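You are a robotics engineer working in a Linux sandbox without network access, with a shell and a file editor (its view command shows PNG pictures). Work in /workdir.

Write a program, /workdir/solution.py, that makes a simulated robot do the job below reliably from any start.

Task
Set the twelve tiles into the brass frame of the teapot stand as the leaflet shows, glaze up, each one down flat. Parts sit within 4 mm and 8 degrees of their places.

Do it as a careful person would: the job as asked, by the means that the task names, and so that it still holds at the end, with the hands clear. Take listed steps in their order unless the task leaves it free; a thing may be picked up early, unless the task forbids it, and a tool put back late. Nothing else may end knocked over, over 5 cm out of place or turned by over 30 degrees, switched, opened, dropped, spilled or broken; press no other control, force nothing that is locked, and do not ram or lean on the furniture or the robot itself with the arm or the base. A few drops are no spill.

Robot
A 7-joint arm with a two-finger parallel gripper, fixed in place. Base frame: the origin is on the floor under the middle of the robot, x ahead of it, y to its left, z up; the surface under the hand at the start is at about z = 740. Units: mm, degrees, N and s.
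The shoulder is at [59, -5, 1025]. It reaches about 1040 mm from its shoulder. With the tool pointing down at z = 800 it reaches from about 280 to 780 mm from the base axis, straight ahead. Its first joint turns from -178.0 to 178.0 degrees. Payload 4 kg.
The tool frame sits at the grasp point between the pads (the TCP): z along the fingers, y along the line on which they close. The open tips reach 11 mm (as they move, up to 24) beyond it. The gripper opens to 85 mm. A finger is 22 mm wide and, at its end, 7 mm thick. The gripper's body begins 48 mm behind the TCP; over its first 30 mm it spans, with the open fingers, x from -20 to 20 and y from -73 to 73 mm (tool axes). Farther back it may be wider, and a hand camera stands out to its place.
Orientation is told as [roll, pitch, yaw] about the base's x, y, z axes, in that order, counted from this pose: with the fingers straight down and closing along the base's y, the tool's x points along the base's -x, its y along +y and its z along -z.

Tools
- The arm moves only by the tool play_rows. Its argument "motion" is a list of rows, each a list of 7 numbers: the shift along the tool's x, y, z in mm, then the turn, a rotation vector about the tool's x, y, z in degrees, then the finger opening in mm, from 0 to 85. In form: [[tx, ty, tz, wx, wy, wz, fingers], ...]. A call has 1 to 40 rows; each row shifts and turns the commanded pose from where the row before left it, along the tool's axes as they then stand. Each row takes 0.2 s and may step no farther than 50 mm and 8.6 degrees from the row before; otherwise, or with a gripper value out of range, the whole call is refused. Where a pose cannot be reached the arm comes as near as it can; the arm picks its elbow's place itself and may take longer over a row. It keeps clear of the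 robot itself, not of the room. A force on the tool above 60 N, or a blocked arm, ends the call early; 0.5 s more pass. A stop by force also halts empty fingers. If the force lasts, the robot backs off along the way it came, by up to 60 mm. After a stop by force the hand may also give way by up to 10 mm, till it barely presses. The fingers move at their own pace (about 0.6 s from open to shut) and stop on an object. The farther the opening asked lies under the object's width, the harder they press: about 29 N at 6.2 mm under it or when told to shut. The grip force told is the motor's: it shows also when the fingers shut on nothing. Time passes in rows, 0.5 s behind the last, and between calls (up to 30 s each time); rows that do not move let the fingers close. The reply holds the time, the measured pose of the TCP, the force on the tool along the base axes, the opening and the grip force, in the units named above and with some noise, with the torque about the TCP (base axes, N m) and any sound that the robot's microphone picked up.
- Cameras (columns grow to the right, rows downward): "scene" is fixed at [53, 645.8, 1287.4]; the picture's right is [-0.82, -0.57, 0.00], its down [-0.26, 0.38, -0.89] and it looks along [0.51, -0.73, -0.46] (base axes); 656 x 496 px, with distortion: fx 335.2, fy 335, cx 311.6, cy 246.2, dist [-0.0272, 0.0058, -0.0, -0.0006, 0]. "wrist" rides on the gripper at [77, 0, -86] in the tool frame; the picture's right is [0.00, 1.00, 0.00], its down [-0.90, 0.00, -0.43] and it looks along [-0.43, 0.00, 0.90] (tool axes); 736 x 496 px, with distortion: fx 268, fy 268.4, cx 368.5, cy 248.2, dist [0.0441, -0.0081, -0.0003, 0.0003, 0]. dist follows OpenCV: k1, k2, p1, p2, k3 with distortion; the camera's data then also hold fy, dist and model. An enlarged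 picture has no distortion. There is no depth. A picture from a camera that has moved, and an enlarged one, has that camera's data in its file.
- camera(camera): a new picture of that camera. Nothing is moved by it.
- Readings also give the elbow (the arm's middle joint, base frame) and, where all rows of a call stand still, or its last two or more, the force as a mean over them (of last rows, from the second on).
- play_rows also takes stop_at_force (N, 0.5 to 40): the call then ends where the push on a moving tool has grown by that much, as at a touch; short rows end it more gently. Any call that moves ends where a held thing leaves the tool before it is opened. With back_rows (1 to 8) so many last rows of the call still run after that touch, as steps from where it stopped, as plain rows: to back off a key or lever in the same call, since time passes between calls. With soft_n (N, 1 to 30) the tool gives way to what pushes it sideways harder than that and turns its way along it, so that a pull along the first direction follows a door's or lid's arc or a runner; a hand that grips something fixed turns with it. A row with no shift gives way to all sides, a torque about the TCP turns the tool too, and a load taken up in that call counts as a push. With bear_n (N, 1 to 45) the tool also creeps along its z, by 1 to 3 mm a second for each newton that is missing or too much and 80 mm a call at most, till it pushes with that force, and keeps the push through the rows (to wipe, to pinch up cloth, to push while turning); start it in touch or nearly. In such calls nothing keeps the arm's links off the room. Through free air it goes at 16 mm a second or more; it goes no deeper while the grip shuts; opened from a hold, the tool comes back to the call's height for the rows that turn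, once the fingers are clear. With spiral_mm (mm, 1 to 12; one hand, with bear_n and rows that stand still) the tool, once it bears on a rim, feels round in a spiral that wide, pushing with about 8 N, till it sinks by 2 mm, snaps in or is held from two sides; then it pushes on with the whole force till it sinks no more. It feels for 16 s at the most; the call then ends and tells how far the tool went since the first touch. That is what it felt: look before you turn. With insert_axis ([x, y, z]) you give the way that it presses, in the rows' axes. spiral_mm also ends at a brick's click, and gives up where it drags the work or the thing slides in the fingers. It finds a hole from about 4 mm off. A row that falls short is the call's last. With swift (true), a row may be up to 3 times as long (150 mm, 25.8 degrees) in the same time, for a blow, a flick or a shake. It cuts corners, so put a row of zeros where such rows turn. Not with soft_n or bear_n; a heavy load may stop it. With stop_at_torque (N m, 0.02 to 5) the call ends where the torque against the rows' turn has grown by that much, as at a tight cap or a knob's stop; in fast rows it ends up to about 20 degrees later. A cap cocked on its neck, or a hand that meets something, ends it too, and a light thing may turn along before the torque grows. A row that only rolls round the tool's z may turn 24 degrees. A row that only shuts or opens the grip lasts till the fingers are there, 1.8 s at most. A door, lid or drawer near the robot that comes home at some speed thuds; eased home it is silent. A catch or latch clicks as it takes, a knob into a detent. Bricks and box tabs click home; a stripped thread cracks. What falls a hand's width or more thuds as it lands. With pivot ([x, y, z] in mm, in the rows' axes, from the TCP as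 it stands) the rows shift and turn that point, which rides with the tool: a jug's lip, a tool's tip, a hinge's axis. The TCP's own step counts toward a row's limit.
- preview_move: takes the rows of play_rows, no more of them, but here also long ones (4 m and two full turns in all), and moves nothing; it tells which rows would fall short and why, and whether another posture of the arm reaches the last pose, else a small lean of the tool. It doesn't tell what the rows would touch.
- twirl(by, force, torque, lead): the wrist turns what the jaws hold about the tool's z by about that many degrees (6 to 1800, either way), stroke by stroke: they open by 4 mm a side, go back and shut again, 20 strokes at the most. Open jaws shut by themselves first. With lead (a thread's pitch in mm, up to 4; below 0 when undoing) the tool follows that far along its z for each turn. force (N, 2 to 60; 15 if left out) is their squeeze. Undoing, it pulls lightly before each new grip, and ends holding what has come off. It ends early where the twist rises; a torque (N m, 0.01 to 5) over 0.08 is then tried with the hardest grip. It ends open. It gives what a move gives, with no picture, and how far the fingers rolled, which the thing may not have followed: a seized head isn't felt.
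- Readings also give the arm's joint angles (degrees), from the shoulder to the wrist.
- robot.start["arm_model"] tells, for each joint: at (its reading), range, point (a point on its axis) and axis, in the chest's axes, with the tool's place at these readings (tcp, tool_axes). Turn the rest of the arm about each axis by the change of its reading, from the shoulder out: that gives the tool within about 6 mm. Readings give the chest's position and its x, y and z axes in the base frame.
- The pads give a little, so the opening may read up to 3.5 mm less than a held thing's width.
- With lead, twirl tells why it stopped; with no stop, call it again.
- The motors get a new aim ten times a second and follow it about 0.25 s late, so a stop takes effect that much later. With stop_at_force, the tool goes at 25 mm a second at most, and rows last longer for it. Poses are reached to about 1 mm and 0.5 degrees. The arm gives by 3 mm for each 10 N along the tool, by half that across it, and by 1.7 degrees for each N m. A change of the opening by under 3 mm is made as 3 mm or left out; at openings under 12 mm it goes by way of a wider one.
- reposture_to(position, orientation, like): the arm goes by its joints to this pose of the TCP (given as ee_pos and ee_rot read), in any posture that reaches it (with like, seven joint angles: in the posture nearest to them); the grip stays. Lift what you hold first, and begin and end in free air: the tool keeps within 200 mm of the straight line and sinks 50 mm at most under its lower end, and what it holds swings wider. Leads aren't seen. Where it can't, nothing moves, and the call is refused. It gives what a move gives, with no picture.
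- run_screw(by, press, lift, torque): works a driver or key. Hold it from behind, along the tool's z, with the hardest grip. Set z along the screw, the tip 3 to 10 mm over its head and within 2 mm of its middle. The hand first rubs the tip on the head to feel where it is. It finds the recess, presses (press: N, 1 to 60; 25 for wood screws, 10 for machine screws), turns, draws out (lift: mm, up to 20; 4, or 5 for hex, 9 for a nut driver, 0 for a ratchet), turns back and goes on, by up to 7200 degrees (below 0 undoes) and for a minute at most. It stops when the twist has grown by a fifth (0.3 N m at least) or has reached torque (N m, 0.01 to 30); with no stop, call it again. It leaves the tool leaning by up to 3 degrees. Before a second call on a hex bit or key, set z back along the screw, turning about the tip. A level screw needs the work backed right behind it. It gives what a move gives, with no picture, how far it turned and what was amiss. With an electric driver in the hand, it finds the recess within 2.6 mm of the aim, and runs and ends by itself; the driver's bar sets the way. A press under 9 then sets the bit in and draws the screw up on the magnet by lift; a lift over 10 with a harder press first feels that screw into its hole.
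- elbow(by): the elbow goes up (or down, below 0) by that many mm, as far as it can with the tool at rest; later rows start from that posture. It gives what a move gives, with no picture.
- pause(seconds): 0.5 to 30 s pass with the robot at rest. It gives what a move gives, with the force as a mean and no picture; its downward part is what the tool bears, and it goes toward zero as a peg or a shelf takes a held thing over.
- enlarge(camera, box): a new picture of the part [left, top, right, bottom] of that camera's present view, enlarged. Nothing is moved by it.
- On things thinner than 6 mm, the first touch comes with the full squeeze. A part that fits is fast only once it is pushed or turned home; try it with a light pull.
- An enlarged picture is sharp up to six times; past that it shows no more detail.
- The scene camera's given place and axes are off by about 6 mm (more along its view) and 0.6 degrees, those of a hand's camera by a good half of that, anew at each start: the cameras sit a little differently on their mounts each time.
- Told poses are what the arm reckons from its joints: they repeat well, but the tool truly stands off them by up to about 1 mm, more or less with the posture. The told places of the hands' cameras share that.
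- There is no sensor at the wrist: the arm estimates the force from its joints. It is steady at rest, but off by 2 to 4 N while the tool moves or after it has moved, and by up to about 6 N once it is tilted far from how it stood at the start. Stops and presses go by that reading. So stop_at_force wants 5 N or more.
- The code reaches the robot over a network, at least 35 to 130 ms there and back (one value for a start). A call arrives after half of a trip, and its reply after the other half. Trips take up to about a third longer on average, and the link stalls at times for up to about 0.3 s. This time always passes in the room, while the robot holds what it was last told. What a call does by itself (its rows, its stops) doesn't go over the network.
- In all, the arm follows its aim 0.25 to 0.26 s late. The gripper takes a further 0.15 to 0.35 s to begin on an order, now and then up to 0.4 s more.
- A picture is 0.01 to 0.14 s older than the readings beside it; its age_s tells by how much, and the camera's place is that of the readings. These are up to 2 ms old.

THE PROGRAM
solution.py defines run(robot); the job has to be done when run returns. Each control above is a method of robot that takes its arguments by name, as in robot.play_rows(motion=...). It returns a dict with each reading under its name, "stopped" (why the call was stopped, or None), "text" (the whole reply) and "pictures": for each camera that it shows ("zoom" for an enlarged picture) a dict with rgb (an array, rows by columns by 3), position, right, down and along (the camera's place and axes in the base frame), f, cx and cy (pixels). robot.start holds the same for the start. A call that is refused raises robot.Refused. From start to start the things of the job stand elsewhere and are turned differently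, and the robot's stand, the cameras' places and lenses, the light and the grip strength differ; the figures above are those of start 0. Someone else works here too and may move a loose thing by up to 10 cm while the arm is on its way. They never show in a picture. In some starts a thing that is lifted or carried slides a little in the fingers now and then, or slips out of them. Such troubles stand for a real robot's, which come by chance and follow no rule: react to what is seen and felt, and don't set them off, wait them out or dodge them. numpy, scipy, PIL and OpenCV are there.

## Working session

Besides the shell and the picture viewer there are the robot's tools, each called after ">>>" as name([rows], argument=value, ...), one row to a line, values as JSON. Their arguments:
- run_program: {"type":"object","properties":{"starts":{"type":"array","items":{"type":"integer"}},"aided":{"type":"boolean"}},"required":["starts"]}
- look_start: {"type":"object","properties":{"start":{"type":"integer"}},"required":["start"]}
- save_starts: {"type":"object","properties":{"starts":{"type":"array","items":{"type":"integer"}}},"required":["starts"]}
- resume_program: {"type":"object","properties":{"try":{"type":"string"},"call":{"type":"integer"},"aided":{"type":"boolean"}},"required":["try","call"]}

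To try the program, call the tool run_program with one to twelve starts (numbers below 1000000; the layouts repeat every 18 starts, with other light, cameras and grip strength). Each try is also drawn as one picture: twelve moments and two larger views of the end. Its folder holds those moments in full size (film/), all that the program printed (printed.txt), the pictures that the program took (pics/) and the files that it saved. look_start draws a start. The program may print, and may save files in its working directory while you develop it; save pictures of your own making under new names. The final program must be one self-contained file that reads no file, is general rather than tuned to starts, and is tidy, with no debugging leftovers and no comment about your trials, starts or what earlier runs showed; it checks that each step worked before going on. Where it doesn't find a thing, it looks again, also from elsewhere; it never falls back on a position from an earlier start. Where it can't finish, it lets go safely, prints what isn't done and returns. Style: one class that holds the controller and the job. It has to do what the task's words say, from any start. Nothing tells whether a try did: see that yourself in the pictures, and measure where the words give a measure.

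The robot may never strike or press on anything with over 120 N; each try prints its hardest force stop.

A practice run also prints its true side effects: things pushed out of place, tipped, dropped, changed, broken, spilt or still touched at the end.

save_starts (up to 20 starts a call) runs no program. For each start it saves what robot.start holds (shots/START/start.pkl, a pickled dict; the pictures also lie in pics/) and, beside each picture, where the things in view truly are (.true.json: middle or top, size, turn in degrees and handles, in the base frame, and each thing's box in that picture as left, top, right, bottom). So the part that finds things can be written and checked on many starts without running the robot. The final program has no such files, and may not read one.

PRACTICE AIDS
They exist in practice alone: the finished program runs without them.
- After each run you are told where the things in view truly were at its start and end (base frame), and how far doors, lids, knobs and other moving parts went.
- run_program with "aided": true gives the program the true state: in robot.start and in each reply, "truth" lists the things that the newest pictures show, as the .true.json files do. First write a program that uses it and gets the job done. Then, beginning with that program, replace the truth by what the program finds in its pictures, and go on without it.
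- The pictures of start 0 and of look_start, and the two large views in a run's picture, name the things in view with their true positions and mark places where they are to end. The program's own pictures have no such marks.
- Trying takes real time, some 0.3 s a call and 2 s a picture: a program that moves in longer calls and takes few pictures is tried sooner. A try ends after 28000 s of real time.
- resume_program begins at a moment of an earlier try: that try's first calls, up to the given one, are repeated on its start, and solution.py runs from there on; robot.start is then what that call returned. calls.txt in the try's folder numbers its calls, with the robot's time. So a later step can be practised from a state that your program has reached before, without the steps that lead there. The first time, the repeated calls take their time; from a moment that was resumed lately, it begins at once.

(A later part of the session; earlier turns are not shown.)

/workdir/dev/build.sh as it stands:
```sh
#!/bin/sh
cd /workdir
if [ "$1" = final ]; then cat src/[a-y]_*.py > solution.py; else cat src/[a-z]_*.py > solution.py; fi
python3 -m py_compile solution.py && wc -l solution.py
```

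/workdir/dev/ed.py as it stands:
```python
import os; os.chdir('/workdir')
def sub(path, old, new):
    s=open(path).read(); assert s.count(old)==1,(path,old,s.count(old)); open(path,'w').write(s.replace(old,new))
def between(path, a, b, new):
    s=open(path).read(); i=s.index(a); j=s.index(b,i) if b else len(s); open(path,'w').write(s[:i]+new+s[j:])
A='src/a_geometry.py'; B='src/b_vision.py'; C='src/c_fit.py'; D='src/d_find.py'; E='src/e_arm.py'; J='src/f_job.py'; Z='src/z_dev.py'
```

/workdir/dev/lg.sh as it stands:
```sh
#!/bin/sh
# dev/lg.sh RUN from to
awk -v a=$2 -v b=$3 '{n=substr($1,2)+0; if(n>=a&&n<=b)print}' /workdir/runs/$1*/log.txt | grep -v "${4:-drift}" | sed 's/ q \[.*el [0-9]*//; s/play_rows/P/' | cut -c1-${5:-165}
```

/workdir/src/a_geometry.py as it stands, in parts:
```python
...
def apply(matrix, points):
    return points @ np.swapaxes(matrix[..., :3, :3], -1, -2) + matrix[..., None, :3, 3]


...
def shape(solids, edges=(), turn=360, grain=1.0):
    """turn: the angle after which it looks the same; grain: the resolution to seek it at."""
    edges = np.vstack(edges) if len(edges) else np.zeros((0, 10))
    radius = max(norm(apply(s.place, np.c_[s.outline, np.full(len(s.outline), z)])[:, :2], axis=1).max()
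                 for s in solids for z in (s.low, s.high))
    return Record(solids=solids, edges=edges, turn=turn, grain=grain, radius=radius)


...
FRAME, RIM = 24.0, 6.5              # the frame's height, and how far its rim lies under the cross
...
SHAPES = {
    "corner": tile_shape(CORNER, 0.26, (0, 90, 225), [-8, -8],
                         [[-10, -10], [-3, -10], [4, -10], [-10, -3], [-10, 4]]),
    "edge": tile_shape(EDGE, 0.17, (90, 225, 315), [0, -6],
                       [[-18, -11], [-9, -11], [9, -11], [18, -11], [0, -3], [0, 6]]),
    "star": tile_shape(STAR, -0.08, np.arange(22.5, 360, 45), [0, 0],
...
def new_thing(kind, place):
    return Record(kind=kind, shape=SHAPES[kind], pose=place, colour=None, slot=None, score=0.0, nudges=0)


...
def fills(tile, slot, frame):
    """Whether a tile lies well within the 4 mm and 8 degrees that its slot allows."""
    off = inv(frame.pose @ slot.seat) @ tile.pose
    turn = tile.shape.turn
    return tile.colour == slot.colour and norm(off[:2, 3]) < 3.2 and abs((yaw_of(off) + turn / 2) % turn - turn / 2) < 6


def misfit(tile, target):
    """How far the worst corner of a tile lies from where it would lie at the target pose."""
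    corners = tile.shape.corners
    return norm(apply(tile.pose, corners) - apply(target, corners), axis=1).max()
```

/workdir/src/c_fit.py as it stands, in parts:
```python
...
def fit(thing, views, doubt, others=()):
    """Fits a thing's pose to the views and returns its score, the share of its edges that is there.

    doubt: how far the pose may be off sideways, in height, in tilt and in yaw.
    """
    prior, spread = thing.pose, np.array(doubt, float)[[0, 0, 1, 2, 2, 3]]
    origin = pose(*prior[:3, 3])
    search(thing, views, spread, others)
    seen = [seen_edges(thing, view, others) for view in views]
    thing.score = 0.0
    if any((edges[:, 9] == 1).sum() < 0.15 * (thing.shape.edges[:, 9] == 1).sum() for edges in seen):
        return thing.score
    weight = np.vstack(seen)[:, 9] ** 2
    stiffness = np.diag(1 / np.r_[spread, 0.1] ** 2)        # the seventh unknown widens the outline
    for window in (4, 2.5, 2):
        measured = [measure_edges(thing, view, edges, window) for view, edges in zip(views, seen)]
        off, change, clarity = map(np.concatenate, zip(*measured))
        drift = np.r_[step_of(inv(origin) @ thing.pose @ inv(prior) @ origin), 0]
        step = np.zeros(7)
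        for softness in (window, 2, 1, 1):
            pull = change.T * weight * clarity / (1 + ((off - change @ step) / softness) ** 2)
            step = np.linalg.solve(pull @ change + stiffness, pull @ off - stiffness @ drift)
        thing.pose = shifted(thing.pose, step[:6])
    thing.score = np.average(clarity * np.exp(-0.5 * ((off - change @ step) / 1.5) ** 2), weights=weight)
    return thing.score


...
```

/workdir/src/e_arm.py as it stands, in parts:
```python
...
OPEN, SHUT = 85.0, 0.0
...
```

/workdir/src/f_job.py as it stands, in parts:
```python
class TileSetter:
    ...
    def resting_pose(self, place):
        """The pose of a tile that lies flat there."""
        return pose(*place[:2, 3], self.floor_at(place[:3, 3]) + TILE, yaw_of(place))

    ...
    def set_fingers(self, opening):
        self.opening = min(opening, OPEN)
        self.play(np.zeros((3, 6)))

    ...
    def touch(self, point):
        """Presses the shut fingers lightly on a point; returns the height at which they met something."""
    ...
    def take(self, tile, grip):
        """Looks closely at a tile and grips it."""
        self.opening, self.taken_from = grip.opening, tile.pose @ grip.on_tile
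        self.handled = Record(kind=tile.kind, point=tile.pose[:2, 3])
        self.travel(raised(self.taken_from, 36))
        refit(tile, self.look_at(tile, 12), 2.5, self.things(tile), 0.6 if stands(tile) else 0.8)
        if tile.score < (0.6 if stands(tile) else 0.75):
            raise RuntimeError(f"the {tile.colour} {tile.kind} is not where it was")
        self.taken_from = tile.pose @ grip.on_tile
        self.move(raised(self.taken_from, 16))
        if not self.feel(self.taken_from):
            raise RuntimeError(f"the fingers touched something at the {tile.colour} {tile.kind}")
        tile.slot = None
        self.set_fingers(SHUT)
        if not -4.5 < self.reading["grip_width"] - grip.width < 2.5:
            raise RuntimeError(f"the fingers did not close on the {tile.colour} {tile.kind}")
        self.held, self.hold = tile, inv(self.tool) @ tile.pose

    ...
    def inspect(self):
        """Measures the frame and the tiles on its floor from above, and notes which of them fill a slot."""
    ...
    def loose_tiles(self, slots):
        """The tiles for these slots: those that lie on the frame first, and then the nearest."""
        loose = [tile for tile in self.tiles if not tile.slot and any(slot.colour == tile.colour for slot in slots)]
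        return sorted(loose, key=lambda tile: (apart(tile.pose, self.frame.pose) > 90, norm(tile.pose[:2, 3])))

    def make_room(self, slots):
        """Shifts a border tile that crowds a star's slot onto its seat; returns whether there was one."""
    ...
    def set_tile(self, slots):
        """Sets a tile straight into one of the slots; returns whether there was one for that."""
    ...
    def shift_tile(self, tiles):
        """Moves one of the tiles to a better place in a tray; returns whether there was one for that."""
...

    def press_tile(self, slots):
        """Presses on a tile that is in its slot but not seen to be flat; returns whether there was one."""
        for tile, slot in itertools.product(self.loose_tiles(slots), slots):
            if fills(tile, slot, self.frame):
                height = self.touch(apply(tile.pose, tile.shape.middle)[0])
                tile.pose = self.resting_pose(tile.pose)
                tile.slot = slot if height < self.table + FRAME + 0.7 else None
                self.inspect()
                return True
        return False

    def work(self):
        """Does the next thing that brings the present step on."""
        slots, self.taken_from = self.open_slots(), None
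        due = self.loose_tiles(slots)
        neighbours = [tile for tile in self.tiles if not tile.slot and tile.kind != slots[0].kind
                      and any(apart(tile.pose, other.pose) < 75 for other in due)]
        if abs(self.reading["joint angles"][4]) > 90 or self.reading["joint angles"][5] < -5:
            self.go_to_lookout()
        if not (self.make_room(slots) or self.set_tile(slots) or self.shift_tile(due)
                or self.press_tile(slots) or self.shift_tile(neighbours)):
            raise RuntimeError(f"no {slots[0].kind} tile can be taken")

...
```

View /workdir/my/m1.png

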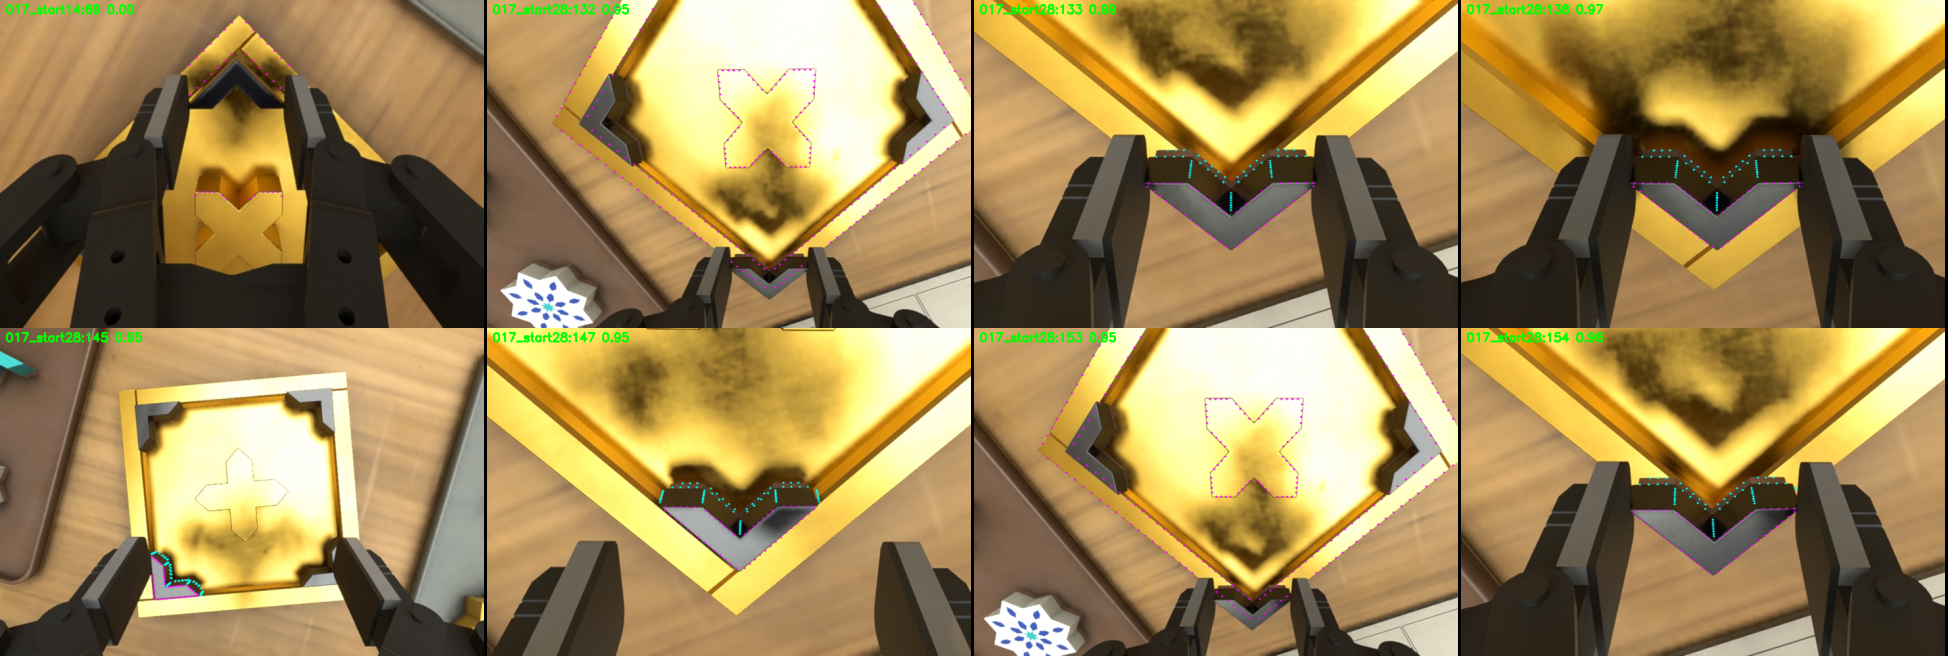

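```bash
cd /workdir && PYTHONPATH=dev python3 - <<'EOF'
from ed import *
sub(C,"    if any((edges[:, 9] == 1).sum() < 0.15 * (thing.shape.edges[:, 9] == 1).sum() for edges in seen):\n",
"    least = min(0.15 * (thing.shape.edges[:, 9] == 1).sum(), 15)\n    if any((edges[:, 9] == 1).sum() < least for edges in seen):\n")
sub(A,"    return Record(kind=kind, shape=SHAPES[kind], pose=place, colour=None, slot=None, score=0.0, nudges=0)",
"    return Record(kind=kind, shape=SHAPES[kind], pose=place, score=0.0,\n                  colour=None, slot=None, nudges=0, pressed=False)")
sub(J,"        tile.slot = None\n        self.set_fingers(SHUT)","        tile.slot, tile.pressed = None, False\n        self.set_fingers(SHUT)")
between(J,"    def press_tile","    def work",'''    def press_tile(self, slots):
        """Feels whether a tile that looks a little raised in its slot is down; returns whether there was one."""
        for tile, slot in itertools.product(self.loose_tiles(slots), slots):
            flat = self.resting_pose(tile.pose)
            if fills(tile, slot, self.frame) and misfit(tile, flat) < 6 and not tile.pressed:
                height = self.touch(apply(tile.pose, tile.shape.middle)[0])
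                tile.pose, tile.pressed = flat, True
                tile.slot = slot if height < self.table + FRAME + 0.7 else None
                self.inspect()
                return True
        return False

''')
sub(J,'''        if not (self.make_room(slots) or self.set_tile(slots) or self.shift_tile(due)
                or self.press_tile(slots) or self.shift_tile(neighbours)):''','''        if not (self.press_tile(slots) or self.make_room(slots) or self.set_tile(slots)
                or self.shift_tile(due) or self.shift_tile(neighbours)):''')
EOF
sed -n 268,292p src/f_job.py; dev/lg.sh 017_start14 410 436 drift 190; grep -h "inspectF" runs/017*/log.txt | awk '{print $6}' | sort | uniq -c | head -0; grep -c inspectF runs/017*/log.txt; grep -h "CHECK.*!" runs/017*/log.txt | cut -c1-200
```

```text
    def touch(self, point):
        """Presses the shut fingers lightly on a point; returns the height at which they met something."""
        above = tool_pose(*point + (finger_reach(SHUT) + 40) * UP, self.bearing(point))
        self.travel(above)
        self.set_fingers(SHUT)
        self.move(raised(above, -25))
        if self.feel(raised(above, -55)):
            raise RuntimeError("nothing was felt under the fingers")
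        height = self.tool[2, 3] - finger_reach(SHUT)
        self.move(raised(self.aimed, 10))
        self.opening = OPEN
        self.move(above)
        return height

    def calibrate(self):
        """Feels how high the frame is, and learns from views of it how the camera truly sits."""
        cameras, sightings = [], []

        def sight(twist, lean, aside):
            centre = self.frame.pose[:3, 3]
            self.go_and_face(centre + [0, aside, 0], 215, twist, lean)
            view = self.look_at(self.frame, 20)
            seen = find_frame(view, centre[:2], (125, 125), centre[2], [])
            if not seen or apart(seen.pose, self.frame.pose) > 25:
                raise RuntimeError("the frame is not where it was")
[410 730s] P 11  [583.7, 406.7, 808.6] [0.1, -0.2, -120.4] w 67.3 f [-0.7, -0.2, 0.3]   3.5
[411 735s] fit takeL star 0.92 (583.92 407.09 759.00 y37.3 t0.0) d [ 0.84 0.09 -0.01 -0. 0.01 0.08] 
[412 735s] P 2  [584.0, 407.3, 788.5] [0.1, -0.2, -120.5] w 67.3 f [-1.0, -0.4, 1.7]   0.8
[413 736s] P 7 F [583.8, 407.1, 772.8] [0.1, -0.1, -120.0] w 67.3 f [0.4, -1.1, 0.9]   1.3
[414 738s] P 3  [583.9, 407.0, 773.1] [0.1, -0.1, -120.0] w 55.5 f [0.6, -1.2, 0.9]   2.0
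[414 740s] TOOK red (583.92 407.09 759.00 y37.3 t0.0) grip 55.0 cost -23 lean 0 hold [ 0.11 -0.05 14.1 ]
[415 740s] P 4  [583.8, 407.1, 800.9] [0.1, -0.1, -120.0] w 55.5 f [-0.1, -3.1, -3.0]   1.6
[416 742s] P 13  [584.5, 79.7, 801.2] [0.1, -0.2, -172.0] w 55.5 f [0.5, -1.3, -0.7]   4.2
[417 745s] fit see_frame frame 0.91 (623.37 103.28 764.64 y75.2 t0.1) d [ 0.8 -0.36 0.62 -0.11 -0.1 0.02] 
[418 745s] fit see_heldL star 0.90 (585.62 79.21 787.10 y-14.3 t0.1) d [ 1.16 -0.24 0. 0.01 0.01 0.42] SEAT [ 0.96 -1.62 22.46 -0.04 0.11 0.49]
[418 745s] fit see_heldF star 0.91 (585.71 79.18 787.21 y-14.4 t0.3) d [ 1.25 -0.24 0.11 0.2 0.13 0.31] SEAT [ 1.05 -1.62 22.57 0.15 0.24 0.38]
[419 745s] P 3 F [584.5, 82.1, 795.2] [0.0, -0.2, -172.5] w 55.5 f [1.0, -0.8, 1.2]   1.6
[420 747s] P 4 F [584.3, 82.0, 795.5] [0.0, -0.2, -172.5] w 55.5 f [2.0, -1.2, 0.7]   1.6
[421 748s] P 5 F [584.2, 81.4, 784.8] [0.0, -0.2, -172.5] w 55.5 f [1.1, -1.9, 1.2]   1.9
[422 750s] fit see_heldL star 0.89 (584.88 80.55 770.70 y-14.9 t0.2) d [-0.32 -0.47 0. -0.02 0.01 -0.13] SEAT [-0.1 -0.52 6.06 0.04 0.16 -0.14]
[422 750s] fit see_heldF star 0.90 (585.03 80.59 770.89 y-14.9 t0.3) d [-0.19 -0.4 0.2 -0.27 0.1 -0.05] SEAT [ 0.03 -0.44 6.25 -0.21 0.25 -0.06]
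[423 750s] P 3  [584.3, 81.3, 785.1] [0.0, -0.2, -172.5] w 63.1 f [1.1, -1.8, 1.8]   1.8
[424 752s] P 4  [584.4, 82.1, 796.5] [0.1, 0.0, -172.5] w 63.1 f [0.1, -1.7, -1.4]   0.9
[425 753s] P 3  [584.1, 81.5, 824.9] [0.0, 0.0, -172.5] w 85.1 f [-1.0, -2.3, 0.4]   0.9
[426 754s] P 5  [591.2, 97.6, 819.1] [0.1, 25.2, -169.5] w 85.1 f [-0.2, -3.7, -1.1]   1.1
[427 756s] fit see_frame frame 0.91 (622.73 102.96 764.34 y75.2 t0.2) d [-0.47 0.54 -0.3 0.02 0.19 -0. ] 
[427 756s] fit inspectL corner 0.96 (681.48 137.65 764.34 y165.6 t0.0) d [-0. -0.01 0. -0. 0. 0. ] SEAT [-0.34 -0.96 0. -0. 0. 0.4 ]
[427 756s] fit inspectL corner 0.95 (656.43 44.97 764.34 y75.3 t0.0) d [ 0.03 0.04 0. -0. 0. -0.01] SEAT [ 0.15 0.18 0. -0. 0. 0.14]
[427 756s] fit inspectL corner 0.97 (564.20 68.90 764.34 y-15.2 t0.0) d [-0.76 -0.57 0. -0. -0. -0.51] SEAT [-0.27 -0.3 0. -0. -0. -0.4 ]
[427 756s] fit inspectL star 0.93 (599.57 140.95 764.34 y29.8 t0.0) d [ 0.04 -0.02 0.01 0.01 -0.01 0.01] SEAT [-0.91 0.21 0.01 0.01 -0.01 -0.37]
[427 756s] fit inspectL edge 0.95 (635.07 148.93 764.34 y165.0 t0.0) d [-0.03 0. 0.01 -0. 0. -0.01] SEAT [-0.18 -0.34 0.01 -0. 0. -0.2 ]
[427 756s] fit inspectL edge 0.97 (669.25 90.94 764.34 y74.9 t0.0) d [ 0.02 -0.02 0. -0. -0. -0.02] SEAT [ 0.27 -0.8 0. -0. -0. -0.26]
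[427 756s] fit inspectL edge 0.93 (610.63 57.19 764.35 y-14.8 t0.0) d [-0.03 0.06 0.01 -0. -0. -0. ] SEAT [ 0.01 -0.09 0.01 -0. -0. 0.04]
[427 756s] fit inspectL edge 0.93 (576.61 115.16 764.35 y-104.6 t0.0) d [ 0.01 0.07 0.01 -0. 0. -0.01] SEAT [-0. -0.45 0.01 -0. 0. 0.18]
[427 756s] fit inspectL corner 0.99 (589.46 160.85 764.34 y-105.4 t0.0) d [ 0.01 -0. 0. 0. 0. -0.07] SEAT [ 0.14 0.64 0. 0. 0. -0.56]
[427 756s] fit inspectL star 0.84 (646.41 65.80 764.34 y120.1 t0.0) d [-0.16 -0.11 0. 0.01 0.01 -0.65] SEAT [ 0.23 -1.79 0. 0.01 0.01 -0.1 ]
[427 756s] fit inspectF star 0.87 (646.25 66.20 765.28 y120.8 t2.4) d [ 0.27 -0.17 0.95 -1.09 2.19 0.1 ] SEAT [ 0.66 -1.85 0.95 -1.1 2.18 0.65]
[427 756s] fit inspectL star 0.93 (662.11 125.30 764.35 y29.5 t0.0) d [ 0.02 -0.01 0.01 0. -0. -0.02] SEAT [ 1.01 -0.49 0.01 0. -0. -0.64]
[427 756s] fit inspectL star 0.89 (583.73 79.87 764.34 y-15.8 t0.0) d [-0.94 -0.95 0. -0. 0. -0.87] SEAT [-0.5 -1. 0. -0. 0. -1. ]
[427 756s] fit inspectF star 0.88 (583.86 79.94 764.82 y-15.8 t0.4) d [-0.83 -0.85 0.49 -0.33 0.19 -0.84] SEAT [-0.39 -0.89 0.49 -0.33 0.19 -0.97]
[427 756s] CHECK 11 c+1.0-0.3/0.96 c+0.2+0.2/0.95 c-0.3+0.3/0.97 s-0.5+0.8/0.93 e+0.3-0.2/0.95 e+0.3-0.8/0.97 e-0.1-0.0/0.93 e+0.0+0.5/0.93 c-0.1-0.6/0.99 s!+1.8-0.8/0.87 s+0.4-1.1/0.93 s-1.
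[428 756s] P 5  [646.6, 66.6, 829.5] [0.1, 0.0, -173.4] w 85.1 f [1.0, -2.1, 2.5]   2.6
[429 760s] P 3  [646.4, 66.2, 828.5] [0.1, 0.0, -173.8] w 0.0 f [0.1, -1.6, 1.2]   1.6
[430 763s] P 3  [646.2, 66.9, 803.1] [0.0, 0.0, -173.8] w 0.0 f [-0.6, -1.5, 2.1]   1.0
[431 764s] P 11 F [646.7, 66.1, 787.9] [0.1, 0.0, -173.8] w 0.0 f [0.2, -2.7, 2.0] stopped in row 8: the force on the tool changed by as much as was asked; the commanded pose now lies on the
[432 766s] P 2  [645.9, 65.9, 797.7] [0.1, 0.0, -173.8] w 0.0 f [-0.2, -1.3, 0.3]   1.4
[433 767s] P 3  [646.1, 66.3, 828.5] [0.0, 0.2, -173.4] w 84.7 f [0.6, -1.4, 0.1]   0.8
[433 768s] TOUCH [646.25 66.2 765.28] 764.2158333394427
[434 768s] P 5  [590.4, 97.0, 819.3] [-0.3, 25.1, -169.7] w 84.7 f [1.2, -1.7, -0.4]   0.9
[435 770s] fit see_frame frame 0.95 (622.82 102.75 764.00 y75.2 t0.2) d [-0.18 -0.14 -0.34 0. 0.17 -0.01] 
[435 770s] fit inspectL corner 0.96 (681.60 137.42 764.00 y165.6 t0.0) d [-0.01 0.01 0. -0. 0. 0.02] SEAT [-0.35 -0.95 0. -0. 0. 0.42]
[435 770s] fit inspectL corner 0.94 (656.52 44.69 764.01 y75.3 t0.0) d [-0.07 -0.02 0. -0. 0. 0.03] SEAT [ 0.09 0.17 0. -0. 0. 0.17]
[435 770s] fit inspectL corner 0.98 (564.26 68.64 764.00 y-15.2 t0.0) d [-0.02 -0.06 0. -0. -0. -0.03] SEAT [-0.29 -0.36 0. -0. -0. -0.43]
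[435 770s] fit inspectL star 0.93 (599.66 140.74 764.01 y29.8 t0.0) d [-0.01 0.01 0.01 0.01 -0.01 0.02] SEAT [-0.93 0.22 0.01 0.01 -0.01 -0.35]
[435 770s] fit inspectL edge 0.94 (635.16 148.71 764.01 y165.0 t0.0) d [ 0.01 0.01 0.01 -0. 0. 0. ] SEAT [-0.17 -0.33 0.01 -0. 0. -0.19]
[435 770s] fit inspectL edge 0.98 (669.36 90.71 764.00 y74.9 t0.0) d [-0.01 -0.02 0. -0. -0. -0. ] SEAT [ 0.26 -0.83 0. -0. -0. -0.27]
[435 770s] fit inspectL edge 0.93 (610.72 56.94 764.01 y-14.8 t0.0) d [ 0.01 -0.05 0.01 -0. -0. -0.01] SEAT [ 0.02 -0.14 0.01 -0. -0. 0.04]
[435 770s] fit inspectL edge 0.93 (576.68 114.95 764.01 y-104.6 t0.0) d [ 0.02 -0.03 0.01 -0. 0. -0.01] SEAT [ 0.02 -0.48 0.01 -0. 0. 0.17]
[435 770s] fit inspectL corner 0.98 (589.55 160.64 764.00 y-105.3 t0.0) d [ 0.01 -0.01 0. -0. 0. 0.09] SEAT [ 0.15 0.63 0. 0. 0. -0.47]
[435 770s] fit inspectL star 0.86 (646.49 65.50 764.00 y120.1 t0.0) d [-0.5 0.12 0. 0. 0. -0.75] SEAT [ 0.16 -1.74 0. 0. 0. -0.12]
[435 770s] fit inspectL star 0.94 (662.21 125.06 764.01 y29.5 t0.0) d [-0.01 -0.02 0.01 0.01 -0. -0. ] SEAT [ 1. -0.51 0.01 0.01 -0. -0.64]
[435 770s] fit inspectL star 0.87 (583.80 79.61 764.01 y-15.8 t0.0) d [-0.01 -0.07 0. -0. 0. 0.02] SEAT [-0.5 -1.06 0. -0. 0. -0.99]
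[435 770s] CHECK 12 c+0.9-0.4/0.96 c+0.1+0.2/0.94 c-0.4+0.3/0.98 s-0.5+0.8/0.93 e+0.3-0.2/0.94 e+0.3-0.8/0.98 e-0.1-0.0/0.93 e-0.0+0.5/0.93 c-0.2-0.6/0.98 s+1.3-1.1/0.86 s+0.3-1.1/0.94 s-1.1
[436 770s] P 3  [590.8, 96.8, 849.9] [-0.3, 25.1, -169.7] w 84.7 f [-0.1, -3.7, -0.3]   1.6
runs/017_start10/log.txt:1
runs/017_start14/log.txt:4
runs/017_start19/log.txt:5
runs/017_start21/log.txt:2
runs/017_start22/log.txt:2
runs/017_start24/log.txt:0
runs/017_start25/log.txt:0
runs/017_start26/log.txt:2
runs/017_start27/log.txt:2
runs/017_start28/log.txt:3
runs/017_start32/log.txt:0
runs/017_start5/log.txt:1
[392 707s] CHECK 9 c+1.0-0.3/0.97 c+0.1+0.1/0.94 c+0.3-0.5/0.94 s-0.4+0.8/0.93 e+0.4-0.2/0.96 e+0.3-0.9/0.97 e-0.1-0.1/0.94 e+0.1+0.5/0.93 c-0.1-0.7/0.99 s!+1.8-0.8/0.86 J 1.4 1.7 1.5
[409 730s] CHECK 10 c+0.9-0.3/0.97 c+0.1+0.1/0.94 c+0.3-0.5/0.94 s-0.5+0.8/0.93 e+0.3-0.2/0.95 e+0.3-0.8/0.97 e-0.1-0.0/0.94 e+0.0+0.5/0.93 c-0.1-0.6/0.99 s!+1.8-0.7/0.86 s+0.4-1.0/0.93 J 1.4 1.5
[427 756s] CHECK 11 c+1.0-0.3/0.96 c+0.2+0.2/0.95 c-0.3+0.3/0.97 s-0.5+0.8/0.93 e+0.3-0.2/0.95 e+0.3-0.8/0.97 e-0.1-0.0/0.93 e+0.0+0.5/0.93 c-0.1-0.6/0.99 s!+1.8-0.8/0.87 s+0.4-1.1/0.93 s-1.0+0.5/0.89
[241 388s] CHECK 9 s+0.4-1.3/0.93 e+0.1-0.8/0.97 c+0.8-0.4/0.97 s!+1.7-0.9/0.90 e+0.8-0.4/0.95 c-0.1+0.1/0.97 e-0.2-0.0/0.95 e+0.4+0.4/0.91 c-0.1+0.5/0.96 c+1.7+0.2/0.99 J 1.7 1.6 0.8
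[262 419s] CHECK 10 s+0.3-1.2/0.93 e+0.0-0.7/0.96 c+0.7-0.2/0.98 s!+1.7-0.8/0.91 e+0.7-0.3/0.95 c-0.3+0.2/0.97 s+0.4-0.0/0.94 e-0.3+0.0/0.96 e+0.2+0.5/0.90 c-0.2+0.6/0.97 c+1.7+0.3/0.99 J 1.7 0.9
[283 449s] CHECK 11 s+0.4-1.3/0.93 e+0.1-0.8/0.96 c+0.8-0.3/0.97 s!+1.7-0.9/0.91 e+0.8-0.4/0.95 c-0.1+0.9/0.97 s+0.5-0.1/0.94 s+0.1+0.6/0.90 e-0.2+0.0/0.94 e+0.4+0.5/0.90 c-0.1+0.5/0.97 c+1.7+0.2/0.99
[299 471s] CHECK 11 s+1.3+1.4/0.94 e+0.1-0.5/0.96 c-0.7-0.7/0.97 s+0.0+0.8/0.95 e-0.4+0.4/0.97 c+0.7+0.3/0.97 s!-0.8-1.5/0.89 s+0.2-0.1/0.96 e+0.7+1.0/0.95 e+0.3-0.3/0.90 c+0.6-0.5/0.91 c+0.5-0.6/0.98
[145 243s] CHECK 3 c-0.4-0.7/0.97 c+0.5-0.5/0.98 c+0.5-0.2/0.95 c!-1.8-1.3/0.95 J 1.4 3.3 1.9 1.9
[135 264s] CHECK 2 c-0.1-0.2/0.97 c!-3.6-2.1/0.98 c-0.6-0.5/0.97 J 3.3 3.3 1.5 1.9
```

```bash
cd /workdir && grep -l "c!-3.6" runs/017*/log.txt; dev/lg.sh 017_start32 112 160 "drift\|inspectL" 190 | head -60
```

```text
runs/017_start32/log.txt
[112 231s] elbow 0  [813.3, -152.4, 855.8] [-0.2, 20.0, -143.8] w 19.9 f [0.3, -0.5, -0.8]   1.3
[113 233s] P 3  [812.8, -153.6, 805.5] [0.2, 19.9, -143.6] w 19.9 f [-0.6, 0.5, 1.2]   0.9
[114 234s] fit takeL corner 0.94 (830.37 -153.81 755.32 y-143.3 t0.0) d [ 0.83 0.68 0. -0. -0. 0.43] 
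[115 234s] P 2  [813.0, -154.1, 786.0] [-0.2, 20.0, -143.3] w 19.9 f [-0.3, -0.3, -0.3]   0.9
[116 235s] P 7 F [813.3, -153.7, 769.6] [-0.2, 20.0, -143.3] w 19.9 f [0.2, -0.1, 0.4]   1.6
[117 237s] P 3  [813.0, -153.9, 770.9] [-0.2, 20.1, -143.3] w 7.4 f [0.3, -0.2, -0.1]   1.9
[117 239s] TOOK black (830.37 -153.81 755.32 y-143.3 t0.0) grip 7.68 cost 21 lean 20 hold [ 7.77 10.38 19.4 ]
[118 239s] P 5  [813.1, -153.3, 802.1] [-0.2, 20.0, -143.2] w 7.4 f [-0.7, -0.6, -1.3]   1.8
[119 240s] P 15  [576.0, 151.1, 800.9] [-0.1, 19.9, -104.8] w 7.4 f [0.2, -0.2, -0.5]   4.8
[120 244s] fit see_frame frame 0.98 (623.09 103.23 764.40 y75.3 t0.1) d [-0.03 0.05 0.25 0.05 0.06 0.02] 
[121 244s] fit see_heldL corner 0.98 (589.65 161.47 785.29 y-104.2 t0.2) d [0.41 0.2 0. 0. 0. 0.68] SEAT [-0.24 0.46 20.89 0.09 -0.2 0.53]
[121 244s] fit see_heldF corner 0.96 (589.52 161.89 787.74 y-104.5 t1.5) d [ 0.04 -0.02 2.46 -1.55 0.04 0.36] SEAT [-0.62 0.24 23.35 -1.45 -0.16 0.21]
[122 244s] P 3 F [576.3, 150.9, 796.2] [0.0, 19.9, -105.3] w 7.4 f [0.3, 0.1, 0.5]   1.5
[123 246s] P 4 F [576.0, 151.0, 796.6] [0.0, 19.9, -105.3] w 7.4 f [0.4, 0.5, 1.0]   1.6
[124 247s] P 4 F [575.9, 151.2, 796.2] [-0.4, 20.2, -105.4] w 7.4 f [-0.6, 0.0, 1.2]   1.7
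[125 249s] P 4 F [575.6, 151.3, 796.6] [-0.4, 20.2, -105.4] w 7.4 f [-0.5, 0.0, 1.3]   1.7
[126 250s] P 6 F [574.6, 150.9, 784.6] [-0.4, 20.2, -105.4] w 7.4 f [-0.9, 0.0, 2.5]   2.6
[127 252s] fit see_heldL corner 0.97 (588.64 161.14 769.01 y-104.7 t0.2) d [ 0.01 0.37 0. 0. 0. -0.05] SEAT [ 0.33 -0.43 4.62 -0.19 0.11 -0.02]
[127 252s] fit see_heldF corner 0.97 (588.63 161.37 770.36 y-104.7 t0.8) d [-0.21 0.3 1.35 -0.15 0.57 -0.05] SEAT [ 0.11 -0.5 5.96 -0.33 0.68 -0.01]
[128 252s] P 4 F [575.6, 151.7, 784.5] [0.0, 19.9, -105.3] w 7.4 f [-1.3, -0.2, 1.8]   1.7
[129 253s] P 4 F [574.6, 151.2, 784.4] [0.0, 19.9, -105.3] w 7.4 f [-0.9, 0.1, 1.9]   1.9
[130 255s] P 4 F [575.1, 150.9, 784.2] [-0.4, 20.2, -105.4] w 7.4 f [-0.9, 0.4, 1.6]   1.8
[131 256s] P 3  [575.0, 151.0, 784.1] [-0.4, 20.2, -105.4] w 14.8 f [-1.0, 0.2, 1.7]   1.9
[132 258s] P 4  [575.1, 150.8, 796.7] [-0.4, 20.2, -105.4] w 14.8 f [-0.2, 0.1, -0.6]   1.2
[133 259s] P 3  [574.6, 151.0, 824.2] [-0.3, 20.3, -105.4] w 85.0 f [-0.7, -0.2, -0.8]   1.2
[134 261s] P 10  [592.2, 97.5, 818.8] [-0.1, 25.1, -169.6] w 85.0 f [-0.9, 0.4, -0.6]   1.7
[135 264s] fit see_frame frame 0.98 (623.07 103.49 764.15 y75.3 t0.1) d [ 0.25 0.08 -0.24 0.04 0.07 -0.02] 
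[135 264s] CHECK 2 c-0.1-0.2/0.97 c!-3.6-2.1/0.98 c-0.6-0.5/0.97 J 3.3 3.3 1.5 1.9
[136 264s] P 11  [589.8, 158.3, 817.1] [0.1, 0.1, 123.6] w 52.3 f [0.5, -0.6, -0.9]   2.4
[137 268s] fit takeL corner 0.91 (590.86 157.84 764.16 y-101.1 t0.0) d [-0.34 0.5 0.01 -0. 0. 0.26] SEAT [ 3.23 2.62 0.01 -0. 0. 3.65]
[138 268s] P 3  [590.7, 157.4, 797.2] [0.1, 0.1, 123.7] w 52.3 f [1.2, -0.4, 0.0]   0.9
[139 269s] P 7 F [590.8, 157.6, 780.3] [0.1, 0.1, 123.6] w 52.3 f [0.1, -1.6, 1.0]   1.3
[140 271s] P 3  [590.6, 157.2, 780.4] [-0.3, 0.2, 124.0] w 40.6 f [0.9, -1.4, 0.2]   1.6
[140 273s] TOOK black (590.86 157.84 764.16 y-101.1 t0.0) grip 40.4 cost -18 lean 0 hold [-0.44 -0.49 16.24]
[141 273s] P 4  [591.1, 158.2, 804.6] [-0.3, 0.2, 124.0] w 40.6 f [-0.2, -0.8, -2.4]   1.6
[142 274s] P 12  [565.5, 69.3, 803.4] [-0.2, 0.4, -149.7] w 40.6 f [1.0, -1.0, 0.4]   3.3
[143 277s] fit see_frame frame 0.97 (623.57 103.79 764.62 y75.3 t0.1) d [ 0.42 -0.41 0.47 0.02 -0.14 0.01] 
[144 277s] fit see_heldL corner 0.93 (564.47 68.35 787.16 y-15.3 t0.2) d [-0.13 -1.33 0.01 -0.01 0.01 -0.55] SEAT [-0.54 -1.71 22.54 0.06 -0.2 -0.6 ]
[144 277s] fit see_heldF corner 0.97 (565.77 68.98 788.82 y-15.9 t0.3) d [ 0.97 -0.39 1.66 0.2 0.27 -1.08] SEAT [ 0.54 -0.77 24.19 0.27 0.06 -1.13]
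[145 277s] P 3 F [566.5, 71.0, 797.5] [-0.2, 0.3, -149.3] w 40.6 f [-0.3, -1.7, 0.7]   1.6
[146 279s] P 7 F [567.0, 70.1, 780.2] [-0.5, 0.2, -148.9] w 40.6 f [-0.6, -0.5, 0.8]   2.5
[147 281s] fit see_heldL corner 0.94 (565.60 69.21 763.98 y-14.8 t0.2) d [-0.29 -0.05 0.01 -0. 0. -0.31] SEAT [ 0.33 -0.59 -0.65 0.13 0.16 -0.11]
[147 281s] fit see_heldF corner 0.98 (566.90 69.89 765.63 y-15.1 t0.6) d [ 0.78 0.95 1.66 0.21 0.33 -0.54] SEAT [ 1.41 0.4 1.01 0.34 0.49 -0.34]
[148 281s] P 4 F [567.0, 70.5, 780.2] [-0.6, 0.3, -148.9] w 40.6 f [-0.5, -0.6, 0.8]   1.8
[149 283s] P 4 F [566.3, 71.4, 780.1] [-0.5, 0.3, -148.9] w 40.6 f [0.2, -1.2, 0.6]   1.8
[150 284s] P 4 F [566.5, 70.2, 780.0] [-0.5, 0.3, -148.9] w 40.6 f [-0.3, -0.6, 0.3]   2.1
[151 286s] P 4 F [566.2, 71.2, 780.5] [-0.1, 0.2, -148.9] w 40.6 f [0.5, -1.3, -0.5]   1.9
[152 287s] P 3  [566.3, 71.2, 780.5] [-0.1, 0.2, -148.4] w 48.4 f [0.5, -1.5, -0.4]   1.5
[153 289s] P 4  [567.4, 71.1, 792.6] [-0.1, 0.2, -148.4] w 48.4 f [0.1, -0.1, -1.6]   1.0
[154 290s] P 3  [566.8, 71.2, 819.8] [-0.1, 0.2, -148.4] w 85.0 f [-0.1, -0.1, -0.4]   0.9
[155 291s] P 6  [592.7, 98.5, 819.5] [0.0, 24.7, -169.7] w 85.0 f [0.1, -0.4, -0.9]   1.2
[156 293s] fit see_frame frame 0.98 (623.21 103.29 764.14 y75.3 t0.1) d [-0.57 0.22 -0.49 0.05 0.05 -0.01] 
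[156 293s] CHECK 3 c-0.1-0.2/0.97 c+0.9-0.1/0.97 c-0.6-0.5/0.97 J 1.2 3.3 1.5 1.9
[157 293s] P 10  [799.8, 372.4, 855.2] [0.1, 24.9, -137.9] w 52.3 f [-0.5, 0.5, -0.6]   2.9
[158 298s] elbow 0  [799.7, 372.2, 855.0] [0.1, 24.9, -137.9] w 52.3 f [-0.5, 0.4, -0.5]   1.0
[159 298s] P 3  [799.4, 372.1, 805.2] [0.1, 24.9, -137.9] w 52.3 f [-1.0, -0.1, 1.2]   0.9
[160 300s] fit takeL corner 0.96 (802.11 373.38 755.32 y-2.9 t0.0) d [ 0.09 -1.17 0.01 0. 0. 0.08] 
```

```bash
cd /workdir && dev/build.sh && rm -rf /tmp/src_018 && cp -r src /tmp/src_018
```

```text
1517 solution.py
```

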